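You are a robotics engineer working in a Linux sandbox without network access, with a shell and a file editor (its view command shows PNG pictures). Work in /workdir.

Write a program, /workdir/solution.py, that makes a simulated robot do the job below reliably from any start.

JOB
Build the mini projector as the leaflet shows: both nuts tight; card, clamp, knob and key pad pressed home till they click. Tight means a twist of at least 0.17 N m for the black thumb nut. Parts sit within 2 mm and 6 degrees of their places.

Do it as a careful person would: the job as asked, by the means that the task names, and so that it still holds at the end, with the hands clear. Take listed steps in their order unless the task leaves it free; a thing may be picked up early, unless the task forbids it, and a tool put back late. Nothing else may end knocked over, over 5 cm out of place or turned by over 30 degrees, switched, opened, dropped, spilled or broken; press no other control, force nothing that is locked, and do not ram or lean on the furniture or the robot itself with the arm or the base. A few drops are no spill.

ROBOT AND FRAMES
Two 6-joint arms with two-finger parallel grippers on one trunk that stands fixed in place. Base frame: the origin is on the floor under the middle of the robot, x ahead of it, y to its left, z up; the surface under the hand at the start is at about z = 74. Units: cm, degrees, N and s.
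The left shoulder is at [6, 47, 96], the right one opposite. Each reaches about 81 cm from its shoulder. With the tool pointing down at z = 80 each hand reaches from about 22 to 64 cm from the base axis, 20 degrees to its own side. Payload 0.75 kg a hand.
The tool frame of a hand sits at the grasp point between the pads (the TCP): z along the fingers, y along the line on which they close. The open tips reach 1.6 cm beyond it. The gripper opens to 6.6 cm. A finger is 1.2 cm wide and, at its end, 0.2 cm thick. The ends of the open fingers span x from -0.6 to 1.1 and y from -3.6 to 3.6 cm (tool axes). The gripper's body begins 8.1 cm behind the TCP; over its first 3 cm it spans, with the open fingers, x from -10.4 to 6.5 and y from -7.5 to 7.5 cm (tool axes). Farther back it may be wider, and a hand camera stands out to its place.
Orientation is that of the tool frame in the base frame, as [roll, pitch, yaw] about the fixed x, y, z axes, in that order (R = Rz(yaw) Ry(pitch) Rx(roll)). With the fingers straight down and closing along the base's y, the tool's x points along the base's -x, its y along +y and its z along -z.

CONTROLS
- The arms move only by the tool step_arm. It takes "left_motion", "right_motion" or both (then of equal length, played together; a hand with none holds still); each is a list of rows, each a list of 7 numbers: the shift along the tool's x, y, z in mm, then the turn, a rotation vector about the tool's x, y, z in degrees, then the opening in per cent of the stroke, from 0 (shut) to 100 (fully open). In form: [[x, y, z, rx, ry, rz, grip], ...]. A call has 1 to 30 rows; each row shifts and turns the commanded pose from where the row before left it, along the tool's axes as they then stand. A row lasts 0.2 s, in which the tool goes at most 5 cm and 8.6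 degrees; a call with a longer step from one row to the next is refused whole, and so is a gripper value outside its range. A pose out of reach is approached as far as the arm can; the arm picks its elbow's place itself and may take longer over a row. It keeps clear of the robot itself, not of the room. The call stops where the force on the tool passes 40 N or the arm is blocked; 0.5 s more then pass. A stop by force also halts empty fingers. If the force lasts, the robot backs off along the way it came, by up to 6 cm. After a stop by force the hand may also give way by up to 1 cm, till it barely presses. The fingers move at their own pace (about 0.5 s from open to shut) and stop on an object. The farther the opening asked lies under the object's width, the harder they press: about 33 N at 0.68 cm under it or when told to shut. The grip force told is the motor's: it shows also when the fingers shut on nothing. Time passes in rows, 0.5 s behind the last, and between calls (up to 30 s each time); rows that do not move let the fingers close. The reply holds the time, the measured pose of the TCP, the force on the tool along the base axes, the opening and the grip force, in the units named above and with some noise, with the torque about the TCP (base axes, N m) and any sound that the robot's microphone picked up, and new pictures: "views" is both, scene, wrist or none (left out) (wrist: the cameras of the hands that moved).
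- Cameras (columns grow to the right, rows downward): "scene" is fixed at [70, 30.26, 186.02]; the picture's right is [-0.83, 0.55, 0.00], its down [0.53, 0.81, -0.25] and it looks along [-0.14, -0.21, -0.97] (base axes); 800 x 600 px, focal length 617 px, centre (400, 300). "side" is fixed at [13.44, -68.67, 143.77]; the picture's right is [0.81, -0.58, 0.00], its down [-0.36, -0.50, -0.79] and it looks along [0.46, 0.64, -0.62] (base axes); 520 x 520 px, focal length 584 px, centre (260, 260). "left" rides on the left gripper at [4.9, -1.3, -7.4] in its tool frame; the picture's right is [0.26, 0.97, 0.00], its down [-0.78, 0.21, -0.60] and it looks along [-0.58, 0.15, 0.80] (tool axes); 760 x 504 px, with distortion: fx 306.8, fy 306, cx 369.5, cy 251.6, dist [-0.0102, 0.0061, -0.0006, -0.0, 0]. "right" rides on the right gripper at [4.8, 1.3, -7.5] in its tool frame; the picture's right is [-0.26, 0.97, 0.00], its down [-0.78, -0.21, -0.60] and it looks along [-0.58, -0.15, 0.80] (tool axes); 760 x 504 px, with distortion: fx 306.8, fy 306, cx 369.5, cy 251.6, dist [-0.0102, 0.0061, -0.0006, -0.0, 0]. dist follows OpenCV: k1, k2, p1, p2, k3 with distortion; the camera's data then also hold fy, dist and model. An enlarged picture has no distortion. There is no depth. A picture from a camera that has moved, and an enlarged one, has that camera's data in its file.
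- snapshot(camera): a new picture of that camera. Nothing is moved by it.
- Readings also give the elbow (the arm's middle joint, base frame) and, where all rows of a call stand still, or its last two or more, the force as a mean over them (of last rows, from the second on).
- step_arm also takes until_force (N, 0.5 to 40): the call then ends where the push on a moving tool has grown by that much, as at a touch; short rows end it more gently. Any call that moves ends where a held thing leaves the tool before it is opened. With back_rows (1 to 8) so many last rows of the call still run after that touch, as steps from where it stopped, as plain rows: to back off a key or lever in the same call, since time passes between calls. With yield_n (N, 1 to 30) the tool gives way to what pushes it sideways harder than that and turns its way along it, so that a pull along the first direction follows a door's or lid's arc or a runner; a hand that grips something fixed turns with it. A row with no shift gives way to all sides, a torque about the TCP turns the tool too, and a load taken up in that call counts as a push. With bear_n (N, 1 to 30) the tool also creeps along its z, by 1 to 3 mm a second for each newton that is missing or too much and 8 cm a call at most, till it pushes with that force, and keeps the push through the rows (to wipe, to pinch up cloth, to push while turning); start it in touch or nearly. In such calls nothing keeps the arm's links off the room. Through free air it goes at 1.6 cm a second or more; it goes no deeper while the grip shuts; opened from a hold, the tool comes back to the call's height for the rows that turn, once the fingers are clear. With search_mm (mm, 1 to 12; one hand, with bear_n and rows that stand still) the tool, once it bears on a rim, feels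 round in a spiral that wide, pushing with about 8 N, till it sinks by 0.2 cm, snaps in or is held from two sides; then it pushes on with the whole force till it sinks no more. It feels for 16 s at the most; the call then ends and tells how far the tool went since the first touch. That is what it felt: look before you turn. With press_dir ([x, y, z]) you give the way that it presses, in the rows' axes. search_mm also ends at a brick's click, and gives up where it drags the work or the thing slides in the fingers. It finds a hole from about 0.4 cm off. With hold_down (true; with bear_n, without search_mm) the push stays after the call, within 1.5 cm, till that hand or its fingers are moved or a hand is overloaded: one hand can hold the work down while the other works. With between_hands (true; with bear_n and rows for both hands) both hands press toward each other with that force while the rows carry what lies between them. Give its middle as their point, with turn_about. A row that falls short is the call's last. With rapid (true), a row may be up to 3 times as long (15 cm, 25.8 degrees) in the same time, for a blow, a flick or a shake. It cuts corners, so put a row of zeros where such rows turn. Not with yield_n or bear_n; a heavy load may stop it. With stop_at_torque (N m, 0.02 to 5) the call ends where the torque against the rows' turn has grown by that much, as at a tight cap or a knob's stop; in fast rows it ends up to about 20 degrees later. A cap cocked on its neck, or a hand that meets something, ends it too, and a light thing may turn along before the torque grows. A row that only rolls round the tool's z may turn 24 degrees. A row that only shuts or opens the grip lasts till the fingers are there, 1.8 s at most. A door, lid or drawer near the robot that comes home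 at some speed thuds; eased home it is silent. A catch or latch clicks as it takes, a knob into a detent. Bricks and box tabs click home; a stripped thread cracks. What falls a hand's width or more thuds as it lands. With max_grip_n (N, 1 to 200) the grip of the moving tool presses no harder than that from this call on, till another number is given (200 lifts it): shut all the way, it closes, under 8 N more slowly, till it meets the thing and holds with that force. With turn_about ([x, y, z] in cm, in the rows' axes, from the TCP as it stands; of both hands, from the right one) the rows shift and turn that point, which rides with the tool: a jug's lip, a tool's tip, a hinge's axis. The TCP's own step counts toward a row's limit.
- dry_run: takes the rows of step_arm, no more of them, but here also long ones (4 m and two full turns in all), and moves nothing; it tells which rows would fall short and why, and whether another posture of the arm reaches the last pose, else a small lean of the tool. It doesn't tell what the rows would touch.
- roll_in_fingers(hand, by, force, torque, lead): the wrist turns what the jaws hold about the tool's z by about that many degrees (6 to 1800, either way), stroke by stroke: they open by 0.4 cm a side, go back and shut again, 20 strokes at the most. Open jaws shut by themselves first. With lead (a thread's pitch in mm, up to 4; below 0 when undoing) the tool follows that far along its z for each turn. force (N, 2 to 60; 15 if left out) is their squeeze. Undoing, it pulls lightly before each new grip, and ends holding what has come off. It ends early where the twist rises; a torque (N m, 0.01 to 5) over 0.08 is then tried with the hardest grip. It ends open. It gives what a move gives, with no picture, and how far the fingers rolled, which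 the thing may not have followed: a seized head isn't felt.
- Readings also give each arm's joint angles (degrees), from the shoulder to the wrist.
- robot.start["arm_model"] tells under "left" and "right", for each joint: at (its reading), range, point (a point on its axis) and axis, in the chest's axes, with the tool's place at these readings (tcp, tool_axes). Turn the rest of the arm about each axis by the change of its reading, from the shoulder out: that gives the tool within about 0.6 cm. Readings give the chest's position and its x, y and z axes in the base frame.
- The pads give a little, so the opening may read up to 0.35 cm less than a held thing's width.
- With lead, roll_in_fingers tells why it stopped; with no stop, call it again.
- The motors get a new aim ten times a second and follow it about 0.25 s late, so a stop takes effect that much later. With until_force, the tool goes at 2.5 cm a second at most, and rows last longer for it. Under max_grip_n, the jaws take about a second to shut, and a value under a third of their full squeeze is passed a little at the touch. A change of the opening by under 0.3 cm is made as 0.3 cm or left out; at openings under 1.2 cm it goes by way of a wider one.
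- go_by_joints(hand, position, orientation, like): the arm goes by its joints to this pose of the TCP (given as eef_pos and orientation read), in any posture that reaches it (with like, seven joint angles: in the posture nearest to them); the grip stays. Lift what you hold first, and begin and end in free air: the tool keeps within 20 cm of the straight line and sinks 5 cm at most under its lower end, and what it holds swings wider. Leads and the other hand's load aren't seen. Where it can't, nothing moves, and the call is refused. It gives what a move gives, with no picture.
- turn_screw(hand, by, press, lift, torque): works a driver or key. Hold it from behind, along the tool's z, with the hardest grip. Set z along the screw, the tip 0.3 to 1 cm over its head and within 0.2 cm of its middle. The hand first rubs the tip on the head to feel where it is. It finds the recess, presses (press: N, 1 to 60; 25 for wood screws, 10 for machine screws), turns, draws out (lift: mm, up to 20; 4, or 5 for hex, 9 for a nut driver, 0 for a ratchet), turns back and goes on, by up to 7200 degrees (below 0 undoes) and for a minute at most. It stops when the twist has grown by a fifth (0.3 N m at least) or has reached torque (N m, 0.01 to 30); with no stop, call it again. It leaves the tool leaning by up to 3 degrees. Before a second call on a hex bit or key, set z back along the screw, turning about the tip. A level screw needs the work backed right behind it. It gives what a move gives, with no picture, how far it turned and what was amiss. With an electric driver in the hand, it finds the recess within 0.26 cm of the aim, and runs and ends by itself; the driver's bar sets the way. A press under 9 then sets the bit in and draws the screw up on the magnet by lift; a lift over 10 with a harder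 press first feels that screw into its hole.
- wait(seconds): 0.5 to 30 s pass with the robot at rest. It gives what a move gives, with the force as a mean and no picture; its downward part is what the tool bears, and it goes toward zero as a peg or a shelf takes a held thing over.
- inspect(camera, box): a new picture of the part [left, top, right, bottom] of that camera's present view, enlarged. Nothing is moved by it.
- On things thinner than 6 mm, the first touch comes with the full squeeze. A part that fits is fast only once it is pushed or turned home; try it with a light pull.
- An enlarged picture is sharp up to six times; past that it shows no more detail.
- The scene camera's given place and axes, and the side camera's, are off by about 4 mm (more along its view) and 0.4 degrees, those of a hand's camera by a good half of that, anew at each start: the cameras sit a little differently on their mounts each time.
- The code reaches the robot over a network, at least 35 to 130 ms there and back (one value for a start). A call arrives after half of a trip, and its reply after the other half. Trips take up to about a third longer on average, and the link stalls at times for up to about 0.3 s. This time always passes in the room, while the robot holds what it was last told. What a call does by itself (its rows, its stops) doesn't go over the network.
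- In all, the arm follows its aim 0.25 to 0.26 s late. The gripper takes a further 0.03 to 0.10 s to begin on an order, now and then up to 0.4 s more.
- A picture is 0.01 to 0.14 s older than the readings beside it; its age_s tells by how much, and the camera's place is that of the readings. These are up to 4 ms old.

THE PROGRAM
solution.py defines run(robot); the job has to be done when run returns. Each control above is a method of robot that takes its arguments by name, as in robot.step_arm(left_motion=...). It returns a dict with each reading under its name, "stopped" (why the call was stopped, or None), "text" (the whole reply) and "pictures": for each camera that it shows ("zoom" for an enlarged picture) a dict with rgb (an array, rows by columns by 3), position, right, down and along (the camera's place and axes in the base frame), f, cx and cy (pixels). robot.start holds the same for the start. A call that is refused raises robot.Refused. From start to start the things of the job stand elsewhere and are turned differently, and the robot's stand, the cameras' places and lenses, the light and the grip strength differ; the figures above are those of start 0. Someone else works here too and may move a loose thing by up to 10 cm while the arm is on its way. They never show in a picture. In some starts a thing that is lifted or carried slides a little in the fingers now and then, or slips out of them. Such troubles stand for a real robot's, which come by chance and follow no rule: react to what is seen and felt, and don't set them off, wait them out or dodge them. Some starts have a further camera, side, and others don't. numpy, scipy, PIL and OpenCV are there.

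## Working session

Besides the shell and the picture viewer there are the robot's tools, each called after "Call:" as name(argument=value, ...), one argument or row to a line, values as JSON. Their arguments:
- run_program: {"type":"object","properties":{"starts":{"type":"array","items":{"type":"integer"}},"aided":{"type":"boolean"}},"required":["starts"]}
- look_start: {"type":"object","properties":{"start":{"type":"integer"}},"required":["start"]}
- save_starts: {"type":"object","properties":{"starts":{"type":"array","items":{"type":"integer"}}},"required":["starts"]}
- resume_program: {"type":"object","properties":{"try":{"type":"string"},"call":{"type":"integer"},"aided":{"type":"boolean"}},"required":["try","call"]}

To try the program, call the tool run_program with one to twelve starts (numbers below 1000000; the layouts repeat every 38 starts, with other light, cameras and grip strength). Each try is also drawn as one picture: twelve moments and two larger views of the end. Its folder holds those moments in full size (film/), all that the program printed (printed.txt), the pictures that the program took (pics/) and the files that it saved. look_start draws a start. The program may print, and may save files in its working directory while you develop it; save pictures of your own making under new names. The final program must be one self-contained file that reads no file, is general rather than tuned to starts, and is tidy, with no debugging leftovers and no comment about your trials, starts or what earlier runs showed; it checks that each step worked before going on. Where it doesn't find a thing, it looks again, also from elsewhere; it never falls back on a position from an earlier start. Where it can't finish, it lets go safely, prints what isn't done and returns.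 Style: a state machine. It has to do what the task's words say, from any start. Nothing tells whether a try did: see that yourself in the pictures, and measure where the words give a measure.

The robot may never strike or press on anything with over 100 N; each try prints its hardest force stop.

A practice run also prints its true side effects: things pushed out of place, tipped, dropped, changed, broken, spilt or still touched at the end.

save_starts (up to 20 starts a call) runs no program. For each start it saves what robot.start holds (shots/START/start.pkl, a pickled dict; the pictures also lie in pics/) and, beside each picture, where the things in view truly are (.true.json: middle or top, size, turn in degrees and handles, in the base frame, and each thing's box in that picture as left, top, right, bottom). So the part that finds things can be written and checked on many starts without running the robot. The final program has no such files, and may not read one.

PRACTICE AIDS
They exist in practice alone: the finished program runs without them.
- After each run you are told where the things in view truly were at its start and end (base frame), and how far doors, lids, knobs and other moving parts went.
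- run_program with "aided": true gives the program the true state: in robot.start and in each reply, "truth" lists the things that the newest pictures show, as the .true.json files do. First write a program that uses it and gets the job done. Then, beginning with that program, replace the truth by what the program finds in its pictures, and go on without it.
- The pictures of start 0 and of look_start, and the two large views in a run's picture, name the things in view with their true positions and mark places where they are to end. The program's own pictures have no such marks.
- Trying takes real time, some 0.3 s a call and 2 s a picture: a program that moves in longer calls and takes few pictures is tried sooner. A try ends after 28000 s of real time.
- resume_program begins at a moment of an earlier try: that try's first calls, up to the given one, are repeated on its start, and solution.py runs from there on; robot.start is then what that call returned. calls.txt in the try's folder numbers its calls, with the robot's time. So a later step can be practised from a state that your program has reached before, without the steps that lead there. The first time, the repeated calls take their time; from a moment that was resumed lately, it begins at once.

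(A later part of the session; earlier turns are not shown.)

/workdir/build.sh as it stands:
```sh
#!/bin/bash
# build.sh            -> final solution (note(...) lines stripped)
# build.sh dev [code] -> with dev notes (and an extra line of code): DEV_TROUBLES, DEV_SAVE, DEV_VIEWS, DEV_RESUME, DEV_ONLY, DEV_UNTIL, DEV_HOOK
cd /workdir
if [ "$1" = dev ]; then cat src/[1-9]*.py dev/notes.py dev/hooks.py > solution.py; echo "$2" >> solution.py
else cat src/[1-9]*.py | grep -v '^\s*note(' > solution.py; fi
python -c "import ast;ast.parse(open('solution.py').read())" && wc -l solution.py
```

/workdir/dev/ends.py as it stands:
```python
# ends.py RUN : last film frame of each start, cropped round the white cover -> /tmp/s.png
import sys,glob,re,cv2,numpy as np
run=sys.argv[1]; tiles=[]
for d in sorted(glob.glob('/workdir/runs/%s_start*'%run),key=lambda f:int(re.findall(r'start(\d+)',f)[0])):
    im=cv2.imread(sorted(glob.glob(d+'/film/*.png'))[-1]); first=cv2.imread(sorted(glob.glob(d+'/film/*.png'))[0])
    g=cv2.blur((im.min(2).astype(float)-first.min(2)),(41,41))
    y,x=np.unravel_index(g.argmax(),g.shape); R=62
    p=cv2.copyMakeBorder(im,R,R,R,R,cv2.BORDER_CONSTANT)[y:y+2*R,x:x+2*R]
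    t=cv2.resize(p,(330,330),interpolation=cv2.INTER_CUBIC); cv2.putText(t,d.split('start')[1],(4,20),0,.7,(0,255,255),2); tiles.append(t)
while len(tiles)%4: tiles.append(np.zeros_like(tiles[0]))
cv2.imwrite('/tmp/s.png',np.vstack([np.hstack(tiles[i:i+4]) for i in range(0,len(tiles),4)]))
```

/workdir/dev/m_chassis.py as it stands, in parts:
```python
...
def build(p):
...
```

View /tmp/a.png

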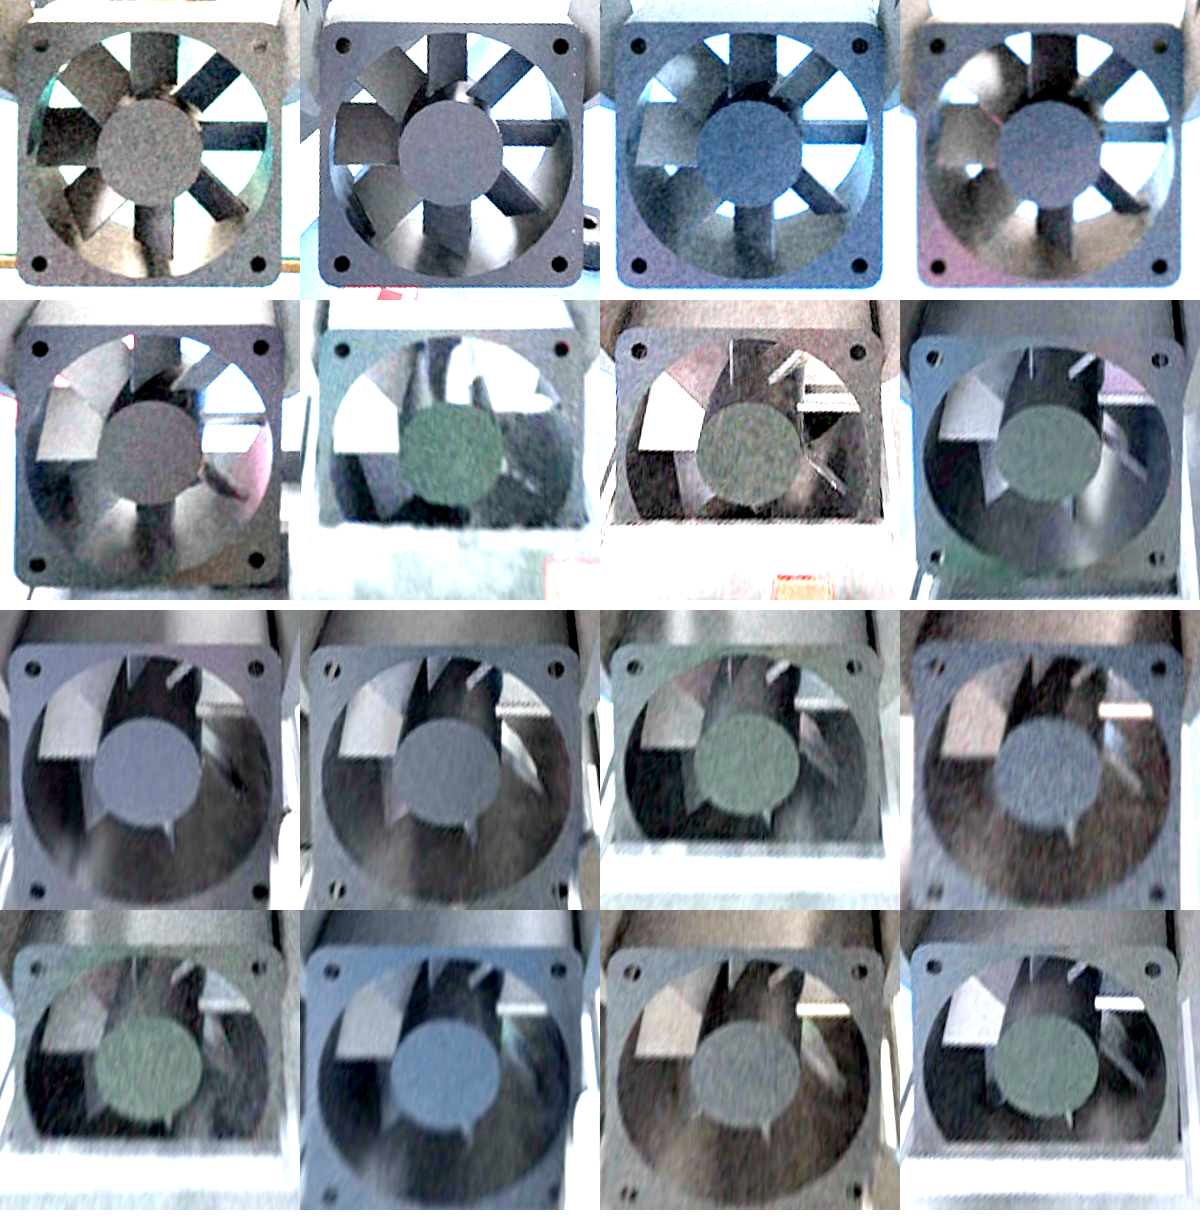

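```bash
cd /workdir; grep -n "def twist" -B1 -A6 src/55_arm.py; grep -h "stroke" runs/048_start39/log.txt runs/048_start53/log.txt | cut -c1-110 | head -70; grep -l Traceback runs/0[3-4]*/printed.txt runs/0[3-4]*/log.txt 2>/dev/null
```

```text
   stroke 319.00 twist 0.03 z 82.15 q6 -159 open 2.04 f 32.8 F[-2 3 2] [0.19 0.06 1.98] 
   stroke 638.11 twist 0.02 z 82.23 q6 -159 open 2.07 f 32.9 F[0 -1 1] [-0.04 0.09 2.09] 
   stroke 956.88 twist 0.06 z 82.15 q6 -159 open 2.04 f 32.7 F[-1 1 1] [0.03 0.22 2.03] 
   stroke 1276.02 twist 0.02 z 82.07 q6 -159 open 2.07 f 32.3 F[1 0 0] [0.12 -0.00 1.96] 
   stroke 1594.86 twist 0.06 z 81.97 q6 -159 open 2.07 f 33.1 F[-2 1 0] [0.29 0.05 1.88] 
   stroke 1914.03 twist 0.02 z 82.17 q6 -159 open 2.04 f 32.6 F[2 -3 -0] [0.07 0.17 2.10] 
   stroke 2165.61 twist -0.22 z 82.06 q6 -92 open 2.07 f 33.4 F[0 0 1] [-0.03 0.02 2.00]  the torque grew by t
   stroke 2165.61 twist 0.28 z 82.06 q6 -92 open 2.07 f 32.8 F[-0 0 1] [-0.02 0.01 2.00] 
   stroke 319.77 twist 0.02 z 82.08 q6 -160 open 2.04 f 33.6 F[-1 0 -1] [0.08 0.08 2.05] 
   stroke 639.49 twist 0.06 z 81.96 q6 -160 open 2.07 f 33.5 F[-2 0 0] [-0.01 0.18 1.93] 
   stroke 958.14 twist 0.10 z 82.25 q6 -159 open 2.07 f 32.8 F[0 -2 0] [-0.07 0.26 2.22] 
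   stroke 1276.65 twist 0.09 z 82.11 q6 -159 open 2.04 f 33.2 F[-1 1 -0] [-0.01 0.24 2.07] 
   stroke 1595.57 twist -0.02 z 82.23 q6 -159 open 2.07 f 32.9 F[2 -2 -1] [-0.01 0.07 2.20] 
   stroke 1915.11 twist 0.07 z 82.07 q6 -160 open 2.04 f 33.0 F[-0 2 0] [0.13 -0.08 2.03] 
   stroke 2174.68 twist -0.17 z 82.24 q6 -100 open 2.07 f 33.5 F[0 0 1] [0.08 0.18 2.21]  the torque grew by t
   stroke 2174.68 twist 0.32 z 82.24 q6 -99 open 2.07 f 33.3 F[-0 -0 2] [0.07 0.17 2.21] 
   stroke 319.35 twist 0.07 z 82.11 q6 -159 open 2.03 f 32.4 F[-5 6 1] [0.27 0.18 2.02] 
   stroke 638.16 twist 0.05 z 82.41 q6 -159 open 2.09 f 33.1 F[-0 -1 -0] [0.12 -0.09 2.36] 
   stroke 957.64 twist 0.04 z 82.09 q6 -159 open 2.06 f 32.9 F[-3 4 0] [0.26 0.12 2.04] 
   stroke 1276.71 twist 0.03 z 81.99 q6 -159 open 2.06 f 32.7 F[0 -1 -0] [0.32 0.14 1.96] 
   stroke 1596.06 twist 0.06 z 82.06 q6 -159 open 2.09 f 33.3 F[-2 0 0] [0.32 0.19 2.03] 
   stroke 1915.36 twist 0.04 z 82.08 q6 -159 open 2.03 f 32.9 F[0 1 0] [0.35 0.13 2.06] 
   stroke 2166.71 twist -0.16 z 82.03 q6 -91 open 2.06 f 33.1 F[1 -0 -1] [0.10 0.16 2.02]  the torque grew by 
   stroke 2166.71 twist 0.27 z 82.02 q6 -92 open 2.06 f 33.0 F[-0 0 1] [0.13 0.15 2.01] 
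   stroke 318.86 twist 0.03 z 82.04 q6 159 open 2.03 f 32.8 F[1 4 0] [0.12 0.09 2.06] 
   stroke 637.80 twist 0.00 z 82.10 q6 159 open 2.06 f 33.4 F[-1 -1 1] [-0.06 0.15 2.11] 
   stroke 957.68 twist 0.04 z 82.08 q6 160 open 2.06 f 33.4 F[1 2 -1] [0.43 -0.12 2.08] 
   stroke 1278.04 twist 0.04 z 82.06 q6 160 open 2.03 f 33.3 F[-3 -3 1] [-0.06 0.05 2.06] 
   stroke 1597.14 twist 0.06 z 82.36 q6 159 open 2.06 f 33.2 F[0 0 0] [0.04 0.03 2.34] 
   stroke 1916.61 twist 0.03 z 82.24 q6 159 open 2.06 f 33.3 F[1 1 1] [0.37 -0.07 2.22] 
   stroke 2166.07 twist -0.22 z 82.12 q6 89 open 2.03 f 33.3 F[1 -0 -0] [0.10 0.26 2.09] : the torque grew by 
   stroke 2166.07 twist 0.17 z 82.12 q6 90 open 2.03 f 33.2 F[0 -1 0] [0.10 0.24 2.09] 
   stroke 2166.07 twist 0.26 z 82.12 q6 93 open 2.03 f 33.2 F[0 0 3] [0.09 0.24 2.09] 
```

```bash
cd /workdir
cp -r src data/src_049; ./build.sh dev "DEV_TROUBLES=20; DEV_SAVE=1; DEV_VIEWS=1"
```

```text
3043 solution.py
```

Call:
run_program(
  starts=[213,214,215,216,217,218,219,220,221,222,223,224],
  aided=true,
)

```text
start 213: the program ran to its end; ended at 1153 s after 708 calls; force stops 0; side effects: none; picture: runs/050_start213/film.png
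truly, at the start (base frame, cm): projector chassis middle [27.5, 6.3, 77.5], turned -63.0 degrees; finned lamp block middle [50.7, 21.9, 76.2], turned -33.0 degrees; reflector funnel middle [31.6, 51.8, 76.2], turned 28.0 degrees; grooved lens plate middle [39.5, 39.1, 76.8], turned -88.0 degrees; orange heat filter middle [39.8, 31.1, 76.8], turned -88.0 degrees; blue picture panel middle [39.4, 43.1, 76.8], turned -88.0 degrees; grooved lens plate middle [39.9, 27.1, 76.8], turned -88.0 degrees; green framed mirror middle [39.7, 35.1, 76.8], turned -88.0 degrees; cooling fan middle [56.0, 33.6, 76.0], turned 141.0 degrees; green main board middle [44.3, 5.0, 75.0], turned -97.0 degrees; speaker middle [47.0, 48.1, 75.1], turned 4.0 degrees; projector lens middle [23.0, -25.8, 75.8], turned -167.0 degrees; white projector cover middle [44.5, -27.7, 77.4], turned 176.0 degrees; red driver card middle [22.9, 31.4, 75.8], turned -113.0 degrees; yellow lens clamp middle [20.3, -12.7, 74.6], turned -29.0 degrees; black thumb nut middle [30.8, -23.0, 74.6], turned -40.0 degrees
truly, at the end (base frame, cm): projector chassis middle [30.1, 6.6, 77.5], turned -106.0 degrees; finned lamp block middle [34.5, 13.3, 77.0], turned -106.0 degrees; reflector funnel middle [33.7, 10.5, 77.0], turned -106.0 degrees; grooved lens plate middle [33.1, 8.3, 77.0], turned -106.0 degrees; orange heat filter middle [32.7, 6.9, 77.0], turned -106.0 degrees; blue picture panel middle [32.3, 5.5, 77.0], turned -106.0 degrees; grooved lens plate middle [31.9, 4.2, 77.0], turned -106.0 degrees; green framed mirror middle [30.8, 0.4, 77.0], turned -61.0 degrees; cooling fan middle [28.7, 13.9, 76.8], turned -106.0 degrees; green main board middle [27.5, 10.4, 76.3], turned -106.0 degrees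; speaker middle [26.4, 6.3, 75.9], turned -106.0 degrees; projector lens middle [24.0, 2.4, 77.4], turned -106.0 degrees; white projector cover middle [30.0, 6.7, 79.0], turned -106.0 degrees; red driver card middle [28.7, 10.4, 76.8], turned -106.0 degrees; yellow lens clamp middle [26.5, 1.6, 77.2], turned 74.0 degrees; black thumb nut middle [32.6, -2.7, 80.6], turned -98.0 degrees

start 214: the program ran to its end; ended at 1345 s after 805 calls; force stops 0; side effects: none; picture: runs/050_start214/film.png
truly, at the start (base frame, cm): projector chassis middle [58.3, 4.6, 77.5], turned -172.0 degrees; finned lamp block middle [34.5, 37.6, 76.2], turned -48.0 degrees; reflector funnel middle [43.3, 46.7, 76.2], turned 144.0 degrees; grooved lens plate middle [62.5, 36.1, 76.8], turned -105.0 degrees; orange heat filter middle [60.5, 28.3, 76.8], turned -105.0 degrees; blue picture panel middle [63.6, 39.9, 76.8], turned -105.0 degrees; grooved lens plate middle [59.5, 24.5, 76.8], turned -105.0 degrees; green framed mirror middle [61.5, 32.2, 76.8], turned -105.0 degrees; cooling fan middle [33.5, 7.4, 76.0], turned -115.0 degrees; green main board middle [49.4, 34.5, 75.0], turned -164.0 degrees; speaker middle [50.3, 53.9, 75.1], turned -106.0 degrees; projector lens middle [36.1, -10.5, 75.8], turned 138.0 degrees; white projector cover middle [59.8, -15.7, 77.4], turned -93.0 degrees; red driver card middle [36.1, 28.9, 75.8], turned -88.0 degrees; yellow lens clamp middle [37.9, 1.3, 74.6], turned -65.0 degrees; black thumb nut middle [35.6, -25.6, 74.6], turned -68.0 degrees
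truly, at the end (base frame, cm): projector chassis middle [37.3, 4.3, 77.5], turned -94.0 degrees; finned lamp block middle [40.3, 11.7, 77.0], turned -95.0 degrees; reflector funnel middle [40.0, 8.8, 77.0], turned -95.0 degrees; grooved lens plate middle [39.8, 6.5, 77.0], turned -94.0 degrees; orange heat filter middle [39.7, 5.1, 77.0], turned 86.0 degrees; blue picture panel middle [39.6, 3.7, 77.0], turned 86.0 degrees; grooved lens plate middle [39.5, 2.3, 77.0], turned -94.0 degrees; green framed mirror middle [39.2, -1.7, 77.0], turned -49.0 degrees; cooling fan middle [34.5, 11.1, 76.8], turned 86.0 degrees; green main board middle [34.0, 7.4, 76.3], turned -94.0 degrees; speaker middle [33.7, 3.2, 75.9], turned 85.0 degrees; projector lens middle [32.1, -1.2, 77.4], turned -94.0 degrees; white projector cover middle [37.3, 4.3, 79.0], turned -94.0 degrees; red driver card middle [35.1, 7.8, 76.8], turned 86.0 degrees; yellow lens clamp middle [34.7, -1.3, 77.2], turned -94.0 degrees; black thumb nut middle [32.9, 13.0, 80.6], turned 55.0 degrees

start 215: the program ran to its end; ended at 1324 s after 822 calls; force stops 0; side effects: none; picture: runs/050_start215/film.png
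truly, at the start (base frame, cm): projector chassis middle [40.0, 10.2, 77.5], turned -72.0 degrees; finned lamp block middle [36.5, 40.4, 76.2], turned -51.0 degrees; reflector funnel middle [48.1, 62.6, 76.2], turned 147.0 degrees; grooved lens plate middle [53.9, 45.7, 76.8], turned -70.0 degrees; orange heat filter middle [56.6, 38.1, 76.8], turned -70.0 degrees; blue picture panel middle [52.5, 49.4, 76.8], turned -70.0 degrees; grooved lens plate middle [58.0, 34.4, 76.8], turned -70.0 degrees; green framed mirror middle [55.3, 41.9, 76.8], turned -70.0 degrees; cooling fan middle [56.4, 22.4, 76.0], turned -102.0 degrees; green main board middle [68.6, 39.9, 75.0], turned 29.0 degrees; speaker middle [54.3, 15.5, 75.1], turned -61.0 degrees; projector lens middle [66.2, 4.0, 75.8], turned -117.0 degrees; white projector cover middle [69.2, -22.8, 77.4], turned 104.0 degrees; red driver card middle [34.0, 25.6, 75.8], turned -111.0 degrees; yellow lens clamp middle [54.0, 8.4, 74.6], turned 46.0 degrees; black thumb nut middle [63.5, 13.1, 74.6], turned -109.0 degrees
truly, at the end (base frame, cm): projector chassis middle [35.9, 12.4, 77.5], turned -89.0 degrees; finned lamp block middle [38.2, 20.2, 77.0], turned -89.0 degrees; reflector funnel middle [38.2, 17.2, 77.0], turned -89.0 degrees; grooved lens plate middle [38.3, 14.9, 77.0], turned -89.0 degrees; orange heat filter middle [38.3, 13.5, 77.0], turned 91.0 degrees; blue picture panel middle [38.3, 12.0, 77.0], turned -89.0 degrees; grooved lens plate middle [38.4, 10.7, 77.0], turned 91.0 degrees; green framed mirror middle [38.4, 6.7, 77.0], turned -44.0 degrees; cooling fan middle [32.5, 19.0, 76.8], turned 91.0 degrees; green main board middle [32.4, 15.3, 76.3], turned -89.0 degrees; speaker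 middle [32.4, 11.1, 75.9], turned -89.0 degrees; projector lens middle [31.4, 6.6, 77.4], turned -89.0 degrees; white projector cover middle [35.9, 12.4, 79.0], turned -89.0 degrees; red driver card middle [33.5, 15.7, 76.8], turned -90.0 degrees; yellow lens clamp middle [33.9, 6.6, 77.2], turned -89.0 degrees; black thumb nut middle [41.1, 4.2, 80.6], turned -96.0 degrees

start 216: the program ran to its end; ended at 1268 s after 758 calls; force stops 0; side effects: none; picture: runs/050_start216/film.png
truly, at the start (base frame, cm): projector chassis middle [43.8, 2.0, 77.5], turned 94.0 degrees; finned lamp block middle [53.0, 33.7, 76.2], turned -37.0 degrees; reflector funnel middle [28.1, -2.6, 76.2], turned -163.0 degrees; grooved lens plate middle [43.2, 42.0, 76.8], turned -86.0 degrees; orange heat filter middle [43.7, 34.0, 76.8], turned -86.0 degrees; blue picture panel middle [43.0, 46.0, 76.8], turned -86.0 degrees; grooved lens plate middle [44.0, 30.0, 76.8], turned -86.0 degrees; green framed mirror middle [43.5, 38.0, 76.8], turned -86.0 degrees; cooling fan middle [26.5, 53.5, 76.0], turned 175.0 degrees; green main board middle [21.0, 36.5, 75.0], turned -34.0 degrees; speaker middle [48.6, 18.9, 75.1], turned -53.0 degrees; projector lens middle [21.0, 14.1, 75.8], turned -7.0 degrees; white projector cover middle [45.9, -21.2, 77.4], turned -82.0 degrees; red driver card middle [32.9, 17.6, 75.8], turned -125.0 degrees; yellow lens clamp middle [26.5, 5.5, 74.6], turned -117.0 degrees; black thumb nut middle [32.9, -20.1, 74.6], turned -99.0 degrees
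truly, at the end (base frame, cm): projector chassis middle [38.2, 8.4, 77.5], turned -115.0 degrees; finned lamp block middle [43.7, 14.3, 77.0], turned -115.0 degrees; reflector funnel middle [42.4, 11.7, 77.0], turned -115.0 degrees; grooved lens plate middle [41.5, 9.6, 77.0], turned -115.0 degrees; orange heat filter middle [40.9, 8.3, 77.0], turned 65.0 degrees; blue picture panel middle [40.3, 7.1, 77.0], turned 65.0 degrees; grooved lens plate middle [39.7, 5.8, 77.0], turned 65.0 degrees; green framed mirror middle [37.9, 2.2, 77.0], turned -70.0 degrees; cooling fan middle [38.1, 15.8, 76.8], turned 65.0 degrees; green main board middle [36.3, 12.5, 76.3], turned -115.0 degrees; speaker middle [34.6, 8.7, 75.9], turned 65.0 degrees; projector lens middle [31.5, 5.2, 77.4], turned -115.0 degrees; white projector cover middle [38.2, 8.5, 79.0], turned -115.0 degrees; red driver card middle [37.5, 12.4, 76.8], turned -116.0 degrees; yellow lens clamp middle [33.9, 4.1, 77.2], turned -116.0 degrees; black thumb nut middle [39.2, -1.2, 80.6], turned -171.0 degrees

start 217: the program ran to its end; ended at 1265 s after 736 calls; force stops 0; side effects: none; picture: runs/050_start217/film.png
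truly, at the start (base frame, cm): projector chassis middle [26.1, 10.9, 77.5], turned -106.0 degrees; finned lamp block middle [47.3, 8.8, 76.2], turned -169.0 degrees; reflector funnel middle [53.3, 24.4, 76.2], turned -179.0 degrees; grooved lens plate middle [42.2, 38.9, 76.8], turned -88.0 degrees; orange heat filter middle [42.5, 30.9, 76.8], turned -88.0 degrees; blue picture panel middle [42.1, 42.9, 76.8], turned -88.0 degrees; grooved lens plate middle [42.6, 26.9, 76.8], turned -88.0 degrees; green framed mirror middle [42.3, 34.9, 76.8], turned -88.0 degrees; cooling fan middle [35.1, 52.8, 76.0], turned -132.0 degrees; green main board middle [41.0, -4.4, 75.0], turned 74.0 degrees; speaker middle [24.3, 29.4, 75.1], turned 76.0 degrees; projector lens middle [32.7, -16.0, 75.8], turned 77.0 degrees; white projector cover middle [40.6, -29.8, 77.4], turned 90.0 degrees; red driver card middle [31.0, 32.4, 75.8], turned -117.0 degrees; yellow lens clamp middle [39.8, 13.7, 74.6], turned 152.0 degrees; black thumb nut middle [18.5, -25.3, 74.6], turned 138.0 degrees
truly, at the end (base frame, cm): projector chassis middle [33.5, 2.3, 77.5], turned 6.0 degrees; finned lamp block middle [25.6, 3.9, 77.0], turned 6.0 degrees; reflector funnel middle [28.6, 4.2, 77.0], turned 6.0 degrees; grooved lens plate middle [30.9, 4.4, 77.0], turned 6.0 degrees; orange heat filter middle [32.3, 4.6, 77.0], turned 6.0 degrees; blue picture panel middle [33.7, 4.7, 77.0], turned 6.0 degrees; grooved lens plate middle [35.1, 4.9, 77.0], turned 6.0 degrees; green framed mirror middle [39.1, 5.3, 77.0], turned 51.0 degrees; cooling fan middle [27.3, -1.7, 76.8], turned -174.0 degrees; green main board middle [31.0, -1.5, 76.3], turned 6.0 degrees; speaker middle [35.2, -1.0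, 75.9], turned -174.0 degrees; projector lens middle [39.7, -1.8, 77.4], turned 5.0 degrees; white projector cover middle [33.5, 2.2, 79.0], turned 6.0 degrees; red driver card middle [30.4, -0.4, 76.8], turned -175.0 degrees; yellow lens clamp middle [39.5, 0.8, 77.2], turned -175.0 degrees; black thumb nut middle [25.7, -3.5, 80.6], turned 38.0 degrees

start 218: the program ran to its end; ended at 1428 s after 827 calls; force stops 0; side effects: none; picture: runs/050_start218/film.png
truly, at the start (base frame, cm): projector chassis middle [39.8, -1.2, 77.5], turned -96.0 degrees; finned lamp block middle [51.4, 15.1, 76.2], turned -103.0 degrees; reflector funnel middle [27.2, 2.2, 76.2], turned 19.0 degrees; grooved lens plate middle [46.0, 41.2, 76.8], turned -81.0 degrees; orange heat filter middle [47.2, 33.3, 76.8], turned -81.0 degrees; blue picture panel middle [45.4, 45.2, 76.8], turned -81.0 degrees; grooved lens plate middle [47.9, 29.4, 76.8], turned -81.0 degrees; green framed mirror middle [46.6, 37.3, 76.8], turned -81.0 degrees; cooling fan middle [56.8, 25.8, 76.0], turned -180.0 degrees; green main board middle [25.2, 32.2, 75.0], turned -10.0 degrees; speaker middle [39.4, 17.5, 75.1], turned -91.0 degrees; projector lens middle [56.9, 2.6, 75.8], turned 89.0 degrees; white projector cover middle [57.1, -23.8, 77.4], turned -87.0 degrees; red driver card middle [25.6, 15.5, 75.8], turned -93.0 degrees; yellow lens clamp middle [23.3, -6.7, 74.6], turned 151.0 degrees; black thumb nut middle [28.9, -28.9, 74.6], turned 86.0 degrees
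truly, at the end (base frame, cm): projector chassis middle [33.6, 4.1, 77.5], turned -150.0 degrees; finned lamp block middle [41.5, 5.9, 77.0], turned -149.0 degrees; reflector funnel middle [38.9, 4.4, 77.0], turned -150.0 degrees; grooved lens plate middle [36.9, 3.2, 77.0], turned -150.0 degrees; orange heat filter middle [35.7, 2.6, 77.0], turned -150.0 degrees; blue picture panel middle [34.4, 1.8, 77.0], turned -150.0 degrees; grooved lens plate middle [33.2, 1.1, 77.0], turned -150.0 degrees; green framed mirror middle [29.8, -0.9, 77.0], turned -105.0 degrees; cooling fan middle [37.7, 10.2, 76.8], turned -150.0 degrees; green main board middle [34.3, 8.5, 76.3], turned -150.0 degrees; speaker middle [30.7, 6.4, 75.9], turned -150.0 degrees; projector lens middle [26.3, 5.2, 77.4], turned -150.0 degrees; white projector cover middle [33.6, 4.1, 79.0], turned -150.0 degrees; yellow lens clamp middle [27.5, 3.0, 77.2], turned -150.0 degrees; black thumb nut middle [28.9, -4.4, 80.6], turned 34.0 degrees; black thumb nut middle [38.3, 12.6, 80.6], turned 1.0 degrees

start 219: the program ran to its end; ended at 1193 s after 714 calls; force stops 0; side effects: none; picture: runs/050_start219/film.png
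truly, at the start (base frame, cm): projector chassis middle [49.5, -3.9, 77.5], turned -156.0 degrees; finned lamp block middle [35.1, 25.2, 76.2], turned -156.0 degrees; reflector funnel middle [41.1, 30.4, 76.2], turned 6.0 degrees; grooved lens plate middle [53.0, 26.6, 76.8], turned -104.0 degrees; orange heat filter middle [51.1, 18.8, 76.8], turned -104.0 degrees; blue picture panel middle [54.0, 30.5, 76.8], turned -104.0 degrees; grooved lens plate middle [50.1, 15.0, 76.8], turned -104.0 degrees; green framed mirror middle [52.1, 22.7, 76.8], turned -104.0 degrees; cooling fan middle [42.4, 41.4, 76.0], turned 4.0 degrees; green main board middle [25.7, 5.3, 75.0], turned -69.0 degrees; speaker middle [33.8, -0.7, 75.1], turned 80.0 degrees; projector lens middle [34.8, -44.8, 75.8], turned -68.0 degrees; white projector cover middle [48.0, -32.4, 77.4], turned -89.0 degrees; red driver card middle [33.4, 16.7, 75.8], turned -91.0 degrees; yellow lens clamp middle [22.3, -19.7, 76.4], turned -83.0 degrees; black thumb nut middle [33.7, -33.3, 74.6], turned -62.0 degrees
truly, at the end (base frame, cm): projector chassis middle [32.0, 3.3, 77.5], turned -145.0 degrees; finned lamp block middle [39.7, 5.8, 77.0], turned -145.0 degrees; reflector funnel middle [37.2, 4.1, 77.0], turned -145.0 degrees; grooved lens plate middle [35.3, 2.7, 77.0], turned -145.0 degrees; orange heat filter middle [34.2, 1.9, 77.0], turned 35.0 degrees; blue picture panel middle [33.0, 1.1, 77.0], turned -145.0 degrees; grooved lens plate middle [31.9, 0.3, 77.0], turned 35.0 degrees; green framed mirror middle [28.6, -2.0, 77.0], turned -100.0 degrees; cooling fan middle [35.5, 9.8, 76.8], turned -145.0 degrees; green main board middle [32.3, 7.9, 76.3], turned -145.0 degrees; speaker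 middle [28.9, 5.4, 75.9], turned 35.0 degrees; projector lens middle [24.6, 3.8, 77.4], turned -145.0 degrees; white projector cover middle [32.0, 3.3, 79.0], turned -145.0 degrees; red driver card middle [33.3, 7.2, 76.8], turned -145.0 degrees; yellow lens clamp middle [26.0, 1.7, 77.2], turned -145.0 degrees; black thumb nut middle [28.0, -5.5, 80.6], turned 13.0 degrees

start 220: the program ran to its end; ended at 1334 s after 754 calls; force stops 0; side effects: none; picture: runs/050_start220/film.png
truly, at the start (base frame, cm): projector chassis middle [43.4, -0.3, 77.5], turned -92.0 degrees; finned lamp block middle [52.4, 14.0, 76.2], turned 89.0 degrees; reflector funnel middle [31.1, -0.3, 76.2], turned 137.0 degrees; grooved lens plate middle [50.5, 35.2, 76.8], turned -79.0 degrees; orange heat filter middle [52.0, 27.3, 76.8], turned -79.0 degrees; blue picture panel middle [49.8, 39.1, 76.8], turned -79.0 degrees; grooved lens plate middle [52.7, 23.4, 76.8], turned -79.0 degrees; green framed mirror middle [51.3, 31.3, 76.8], turned -79.0 degrees; cooling fan middle [61.5, 7.1, 76.0], turned 50.0 degrees; green main board middle [62.0, 26.0, 75.0], turned -70.0 degrees; speaker middle [67.9, 34.8, 75.1], turned 151.0 degrees; projector lens middle [57.3, -4.7, 75.8], turned -85.0 degrees; white projector cover middle [54.9, -23.4, 77.4], turned -95.0 degrees; red driver card middle [32.3, 15.7, 75.8], turned -52.0 degrees; yellow lens clamp middle [55.4, 4.5, 74.6], turned 40.0 degrees; black thumb nut middle [37.8, -25.6, 74.6], turned 148.0 degrees
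truly, at the end (base frame, cm): projector chassis middle [31.3, 0.1, 77.5], turned -94.0 degrees; finned lamp block middle [34.3, 7.5, 77.0], turned -94.0 degrees; reflector funnel middle [34.1, 4.6, 77.0], turned -94.0 degrees; grooved lens plate middle [33.9, 2.3, 77.0], turned -95.0 degrees; orange heat filter middle [33.8, 0.9, 77.0], turned -95.0 degrees; blue picture panel middle [33.7, -0.5, 77.0], turned -94.0 degrees; grooved lens plate middle [33.6, -2.0, 77.0], turned -94.0 degrees; green framed mirror middle [33.3, -5.9, 77.0], turned 131.0 degrees; cooling fan middle [28.9, 6.9, 77.2], turned -94.0 degrees; green main board middle [28.1, 3.2, 76.3], turned -94.0 degrees; speaker middle [27.8, -1.0, 75.9], turned 86.0 degrees; projector lens middle [26.2, -5.4, 77.4], turned -94.0 degrees; white projector cover middle [31.3, 0.1, 79.0], turned -94.0 degrees; red driver card middle [29.2, 3.5, 76.8], turned 85.0 degrees; yellow lens clamp middle [28.8, -5.6, 77.2], turned -94.0 degrees; black thumb nut middle [35.7, -8.6, 80.6], turned 71.0 degrees

start 221: the program ran to its end; ended at 1202 s after 697 calls; force stops 0; side effects: none; picture: runs/050_start221/film.png
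truly, at the start (base frame, cm): projector chassis middle [36.0, 14.3, 77.5], turned 175.0 degrees; finned lamp block middle [30.5, 44.3, 76.2], turned 50.0 degrees; reflector funnel middle [63.9, 41.7, 76.2], turned -163.0 degrees; grooved lens plate middle [47.5, 44.3, 76.8], turned -88.0 degrees; orange heat filter middle [47.8, 36.3, 76.8], turned -88.0 degrees; blue picture panel middle [47.4, 48.3, 76.8], turned -88.0 degrees; grooved lens plate middle [48.0, 32.3, 76.8], turned -88.0 degrees; green framed mirror middle [47.7, 40.3, 76.8], turned -88.0 degrees; cooling fan middle [23.9, 35.2, 76.0], turned -119.0 degrees; green main board middle [59.7, 52.0, 75.0], turned -6.0 degrees; speaker middle [51.5, 19.8, 75.1], turned 14.0 degrees; projector lens middle [53.7, -2.5, 75.8], turned 165.0 degrees; white projector cover middle [62.0, -22.2, 77.4], turned -105.0 degrees; red driver card middle [26.7, 28.0, 75.8], turned -94.0 degrees; yellow lens clamp middle [36.0, -34.5, 74.6], turned -76.0 degrees; black thumb nut middle [42.9, -20.8, 74.6], turned 42.0 degrees
truly, at the end (base frame, cm): projector chassis middle [31.5, 7.0, 77.5], turned -161.0 degrees; finned lamp block middle [39.6, 7.3, 77.0], turned -160.0 degrees; reflector funnel middle [36.8, 6.3, 77.0], turned -160.0 degrees; grooved lens plate middle [34.6, 5.5, 77.0], turned -161.0 degrees; orange heat filter middle [33.2, 5.1, 77.0], turned -161.0 degrees; blue picture panel middle [31.9, 4.6, 77.0], turned -161.0 degrees; grooved lens plate middle [30.6, 4.1, 77.0], turned -161.0 degrees; green framed mirror middle [26.8, 2.8, 77.0], turned -116.0 degrees; cooling fan middle [36.7, 12.2, 76.8], turned -161.0 degrees; green main board middle [33.1, 11.2, 76.3], turned -161.0 degrees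; speaker middle [29.1, 9.8, 75.9], turned -161.0 degrees; projector lens middle [24.5, 9.5, 77.4], turned -161.0 degrees; white projector cover middle [31.4, 7.0, 79.0], turned -161.0 degrees; red driver card middle [33.8, 10.3, 76.8], turned -161.0 degrees; yellow lens clamp middle [25.3, 7.0, 77.2], turned -161.0 degrees; black thumb nut middle [25.3, -0.5, 80.6], turned 69.0 degrees

start 222: the program ran to its end; ended at 1190 s after 711 calls; force stops 1, the hardest at 42 N; side effects: none; picture: runs/050_start222/film.png
truly, at the start (base frame, cm): projector chassis middle [46.0, 14.6, 77.5], turned -91.0 degrees; finned lamp block middle [39.5, 51.3, 76.2], turned 25.0 degrees; reflector funnel middle [30.1, 43.5, 76.2], turned -108.0 degrees; grooved lens plate middle [52.0, 47.5, 76.8], turned -88.0 degrees; orange heat filter middle [52.2, 39.6, 76.8], turned -88.0 degrees; blue picture panel middle [51.9, 51.5, 76.8], turned -88.0 degrees; grooved lens plate middle [52.3, 35.6, 76.8], turned -88.0 degrees; green framed mirror middle [52.1, 43.6, 76.8], turned -88.0 degrees; cooling fan middle [62.1, 19.9, 76.0], turned 122.0 degrees; green main board middle [43.3, 36.8, 75.0], turned 121.0 degrees; speaker middle [48.7, 61.3, 75.1], turned 25.0 degrees; projector lens middle [32.0, 18.1, 75.8], turned -149.0 degrees; white projector cover middle [65.4, -20.8, 77.4], turned 80.0 degrees; red driver card middle [33.9, 28.8, 75.8], turned -88.0 degrees; yellow lens clamp middle [38.1, -19.7, 74.6], turned 44.0 degrees; black thumb nut middle [55.7, 8.3, 74.6], turned 124.0 degrees
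truly, at the end (base frame, cm): projector chassis middle [41.3, 14.1, 77.5], turned -138.0 degrees; finned lamp block middle [48.6, 17.5, 77.0], turned -138.0 degrees; reflector funnel middle [46.4, 15.6, 77.0], turned -137.0 degrees; grooved lens plate middle [44.7, 14.0, 77.0], turned -138.0 degrees; orange heat filter middle [43.7, 13.1, 77.0], turned -138.0 degrees; blue picture panel middle [42.6, 12.1, 77.0], turned -138.0 degrees; grooved lens plate middle [41.6, 11.2, 77.0], turned -138.0 degrees; green framed mirror middle [38.7, 8.5, 77.0], turned -93.0 degrees; cooling fan middle [44.0, 21.0, 76.8], turned -138.0 degrees; green main board middle [41.1, 18.7, 76.3], turned -138.0 degrees; speaker middle [38.0, 15.8, 75.9], turned -138.0 degrees; projector lens middle [33.9, 13.7, 77.4], turned -138.0 degrees; white projector cover middle [41.3, 14.1, 79.0], turned -138.0 degrees; red driver card middle [42.1, 18.2, 76.8], turned -138.0 degrees; yellow lens clamp middle [35.6, 11.8, 77.2], turned -138.0 degrees; black thumb nut middle [38.6, 4.8, 80.6], turned -138.0 degrees

start 223: the program ran to its end; ended at 1296 s after 751 calls; force stops 0; side effects: none; picture: runs/050_start223/film.png
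truly, at the start (base frame, cm): projector chassis middle [44.6, 18.8, 77.5], turned -90.0 degrees; finned lamp block middle [36.8, 44.4, 76.2], turned -17.0 degrees; reflector funnel middle [57.4, 24.3, 76.2], turned -9.0 degrees; grooved lens plate middle [53.6, 52.8, 76.8], turned -92.0 degrees; orange heat filter middle [53.4, 44.8, 76.8], turned -92.0 degrees; blue picture panel middle [53.8, 56.8, 76.8], turned -92.0 degrees; grooved lens plate middle [53.3, 40.8, 76.8], turned -92.0 degrees; green framed mirror middle [53.5, 48.8, 76.8], turned -92.0 degrees; cooling fan middle [59.9, 14.7, 76.0], turned 172.0 degrees; green main board middle [61.8, 43.4, 75.0], turned -85.0 degrees; speaker middle [45.0, 59.6, 75.1], turned -165.0 degrees; projector lens middle [42.2, -28.3, 75.8], turned -40.0 degrees; white projector cover middle [60.0, -21.4, 77.4], turned -163.0 degrees; red driver card middle [40.8, 33.3, 75.8], turned -104.0 degrees; yellow lens clamp middle [29.7, 27.0, 74.6], turned -34.0 degrees; black thumb nut middle [30.9, -9.3, 74.6], turned 93.0 degrees
truly, at the end (base frame, cm): projector chassis middle [34.6, 11.9, 77.5], turned -161.0 degrees; finned lamp block middle [42.7, 12.0, 77.0], turned -161.0 degrees; reflector funnel middle [39.8, 11.1, 77.0], turned -161.0 degrees; grooved lens plate middle [37.6, 10.3, 77.0], turned -161.0 degrees; orange heat filter middle [36.3, 9.9, 77.0], turned -161.0 degrees; blue picture panel middle [35.0, 9.5, 77.0], turned 19.0 degrees; grooved lens plate middle [33.7, 9.0, 77.0], turned -161.0 degrees; green framed mirror middle [29.8, 7.7, 77.0], turned -116.0 degrees; cooling fan middle [39.8, 17.1, 76.8], turned -161.0 degrees; green main board middle [36.2, 16.1, 76.3], turned -162.0 degrees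; speaker middle [32.2, 14.8, 75.9], turned 19.0 degrees; projector lens middle [27.6, 14.4, 77.4], turned -162.0 degrees; white projector cover middle [34.6, 11.9, 79.0], turned -161.0 degrees; red driver card middle [36.9, 15.2, 76.8], turned -162.0 degrees; yellow lens clamp middle [28.4, 12.0, 77.2], turned -162.0 degrees; black thumb nut middle [41.0, 19.3, 80.6], turned -19.0 degrees

start 224: the program ran to its end; ended at 1398 s after 849 calls; force stops 0; side effects: none; picture: runs/050_start224/film.png
truly, at the start (base frame, cm): projector chassis middle [48.6, 5.5, 77.5], turned 24.0 degrees; finned lamp block middle [57.6, 45.5, 76.2], turned 114.0 degrees; reflector funnel middle [56.1, 36.5, 76.2], turned -39.0 degrees; grooved lens plate middle [45.3, 35.3, 76.8], turned -105.0 degrees; orange heat filter middle [43.3, 27.5, 76.8], turned -105.0 degrees; blue picture panel middle [46.4, 39.1, 76.8], turned -105.0 degrees; grooved lens plate middle [42.2, 23.7, 76.8], turned -105.0 degrees; green framed mirror middle [44.3, 31.4, 76.8], turned -105.0 degrees; cooling fan middle [31.2, 41.2, 76.0], turned -69.0 degrees; green main board middle [32.1, 11.8, 75.0], turned 77.0 degrees; speaker middle [29.0, 29.0, 75.1], turned -158.0 degrees; projector lens middle [47.2, -10.3, 75.8], turned -163.0 degrees; white projector cover middle [45.6, -34.4, 77.4], turned 93.0 degrees; red driver card middle [28.0, 19.9, 75.8], turned -92.0 degrees; yellow lens clamp middle [30.3, -0.4, 74.6], turned 57.0 degrees; black thumb nut middle [36.0, -44.7, 74.6], turned 177.0 degrees
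truly, at the end (base frame, cm): projector chassis middle [33.9, 2.6, 77.5], turned 4.0 degrees; finned lamp block middle [26.0, 4.5, 77.0], turned 4.0 degrees; reflector funnel middle [29.0, 4.7, 77.0], turned 4.0 degrees; grooved lens plate middle [31.3, 4.8, 77.0], turned 4.0 degrees; orange heat filter middle [32.7, 4.9, 77.0], turned 4.0 degrees; blue picture panel middle [34.1, 5.1, 77.0], turned 4.0 degrees; grooved lens plate middle [35.5, 5.2, 77.0], turned -176.0 degrees; green framed mirror middle [39.5, 5.5, 77.0], turned 49.0 degrees; cooling fan middle [27.5, -1.1, 76.8], turned 5.0 degrees; green main board middle [31.3, -1.0, 76.3], turned 4.0 degrees; speaker middle [35.4, -0.7, 75.9], turned -176.0 degrees; projector lens middle [40.0, -1.6, 77.4], turned 6.0 degrees; white projector cover middle [33.8, 2.6, 79.0], turned 4.0 degrees; red driver card middle [30.8, 0.0, 76.8], turned -177.0 degrees; yellow lens clamp middle [39.8, 1.0, 77.2], turned -176.0 degrees; black thumb nut middle [25.9, -3.0, 80.6], turned -156.0 degrees
```

```bash
cd /workdir/dev; python short.py 050; grep -n "plan fan" ../runs/050_start220/log.txt; awk '/plan fan/{f=1} /plan mirror/{f=0} f' ../runs/050_start220/log.txt | cut -c1-200 | tail -50
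```

```text
213 t1143 cpu113 snaps 4 nuts ['2190/0.28', '2234/0.27'] | the projector is built | push:knob
214 t1336 cpu155 snaps 4 nuts ['2185/0.25', '2184/0.27'] | the projector is built | c98 carry: a pose is out of reach; c416 grasp: clamp has moved; c421 approach: clamp is not where it was; c436 grasp: clamp has moved; push:knob
215 t1314 cpu118 snaps 4 nuts ['2198/0.28', '2239/0.32'] | the projector is built | c505 screw: nut is not tight yet; push:keypad; ROCK1:knob; push:knob
216 t1258 cpu117 snaps 4 nuts ['2177/0.26', '2218/0.26'] | the projector is built | ROCK1:cover; ROCK2:cover; c436 verify: cover does not sit in its place; ROCK1:nut; push:keypad; push:knob
217 t1255 cpu134 snaps 4 nuts ['2172/0.29', '2175/0.27'] | the projector is built | push:knob
218 t1418 cpu167 snaps 4 nuts ['2177/0.28', '2166/0.28'] | the projector is built | c37 grasp: funnel has moved; c42 approach: funnel is not where it was; ROCK1:nut; ROCK2:nut*2; c625 screw: nut is not tight yet; c639 screw: nut does not show on its stud; ROCK1:nut
219 t1184 cpu106 snaps 4 nuts ['2173/0.26', '2162/0.31'] | the projector is built | 
220 t1325 cpu120 snaps 4 nuts ['2182/0.27', '2174/0.26'] | the projector is built | ROCK1:fan*3; ROCK2:fan*2; SEATED fan [-0.4 -1.2 6.0] OFF; push:clamp; c482 carry: knob has been moved
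221 t1191 cpu112 snaps 4 nuts ['2181/0.32', '2172/0.27'] | the projector is built | ROCK1:lens; ROCK2:lens*2; c333 insert: lens has turned in fingers; push:knob
222 t1176 cpu112 snaps 4 nuts ['2179/0.26', '2164/0.29'] | the projector is built | ROCK1:lens; c340 insert: lens has turned in fingers; push:knob
223 t1288 cpu149 snaps 4 nuts ['2231/0.28', '2221/0.39'] | the projector is built | c45 grasp: nut has moved; c50 approach: nut is not where it was; ROCK1:card; c295 lift: left arm held thing left tool; ROCK1:nut
224 t1388 cpu162 snaps 4 nuts ['2556/0.27', '2198/0.30'] | the projector is built | c49 approach: chassis has been moved; c64 approach: board has been moved; c71 approach: board has been moved; c78 approach: board has been moved; c105 approach: board has been moved; c133 approach: clamp has been moved; c159 approach: board has been moved; c165 approach: board has been moved; c466 approach: clamp has been moved; c507 heard: thud ; c507 lift: right arm held thing left tool; c508 recover: right arm held thing left tool; c605 screw: nut is not tight yet; push:keypad; push:knob
350:   plan fan left w1.2 lean37->(28,7)37
   plan fan left w1.2 lean37->(28,7)37
APPROACH t=510 cpu=68 c290
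   see #112 fan 0.43 d=[1.6 -0.4 -0.9] [0.3 -0.2 0.7] err [-3 0 -1]
   turns fan [0.43 0.03]
GRASP t=514 cpu=68 c293
   servo [-1.0 2.2 -5.2]
   see #113 fan 0.48 d=[0.4 -0.9 -0.3] [0.2 -0.5 0.4] err [-3 -0 -0]
   servo [-1.0 0.6 -2.2] [-0.3 -0.3 -3.2] [0.2 -1.4 1.5]
   grip 1.10 of 1.20 f=24.9
LIFT t=523 cpu=69 c299
CARRY t=525 cpu=69 c300
   see #114 fan 0.36 d=[3.9 1.0 1.9] [1.8 -2.8 1.5] err [3 -0 1]
   see #115 chassis 0.57 d=[0.8 -0.7 -0.4] [-0.2 -0.1 0.2] err [-2 -0 0]
INSERT t=532 cpu=69 c302
   servo [-0.6 -3.2 1.8]
   see #116 fan 0.40 d=[0.2 0.5 0.4] [1.3 0.7 -1.1] err [2 2 2]
   see #117 chassis 0.46 d=[-0.3 -0.2 0.3] [0.3 -0.4 -0.2] err [-2 0 1]
   servo [-2.0 0.4 -0.1] [-1.7 0.6 -0.6] [-1.8 0.4 -7.1]
   DOWN h 1.40 of 1.20 xy[-2.2 0.9] F[0 4 9] RIM
   ROCK0 h 1.40 -> 1.35 xy[-0.5 -0.4] F[3 -1 9] 
   ROCK1 h 1.35 -> 1.17 xy[-1.7 -1.9] F[1 0 11] 
   ROCK1 h 1.17 -> 0.99 xy[-3.1 -1.9] F[3 -0 11] 
   ROCK1 h 0.99 -> 0.85 xy[-3.9 -2.3] F[5 -3 13] 
   ROCK2 h 0.85 -> 0.36 xy[-7.1 -1.9] F[7 -5 12] 
   ROCK2 h 0.36 -> 0.34 xy[-6.8 -1.6] F[7 -4 17] 
   see #118 fan 0.28 d=[-0.5 -0.5 0.0] [0.2 -0.1 -0.5] err [5 0 -3]
RELEASE t=561 cpu=70 c314
VERIFY t=566 cpu=70 c317
   TRUTH c318 cooling fan [61.5 7.1 76.0] -> [28.5 6.6 77.4] tilt 22 yaw -92.0
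   see #119 chassis 0.54 d=[0.7 -0.8 -0.2] [0.2 0.0 -0.2] err [-2 -1 0]
   VERIFY #120 fan snug 0.30 loose 0.40 [0.5 -0.2 6.6] [-1.5 6.2 0.3] bare 0.07
   see #121 chassis 0.46 d=[-1.4 1.2 -0.3] [0.0 -0.2 0.2] err [-3 1 0]
   VERIFY #122 fan snug 0.27 loose 0.37 [-9.3 -0.4 14.1] [-3.0 2.9 -0.2] bare 0.09
   see #123 chassis 0.43 d=[-0.8 0.3 0.1] [-0.1 0.1 0.0] err [-3 -0 1]
   VERIFY #124 fan snug 0.24 loose 0.40 [-2.0 -0.9 4.0] [-0.3 21.2 -0.5] bare 0.15
   see #125 chassis 0.48 d=[-0.4 0.5 0.4] [0.0 0.3 -0.1] err [-3 0 1]
   VERIFY #126 fan snug 0.25 loose 0.37 [-1.2 -1.4 2.0] [-0.0 23.6 -1.1] bare 0.07
   SEATED fan [-0.4 -1.2 6.0] OFF
CHOOSE t=585 cpu=73 c325
```

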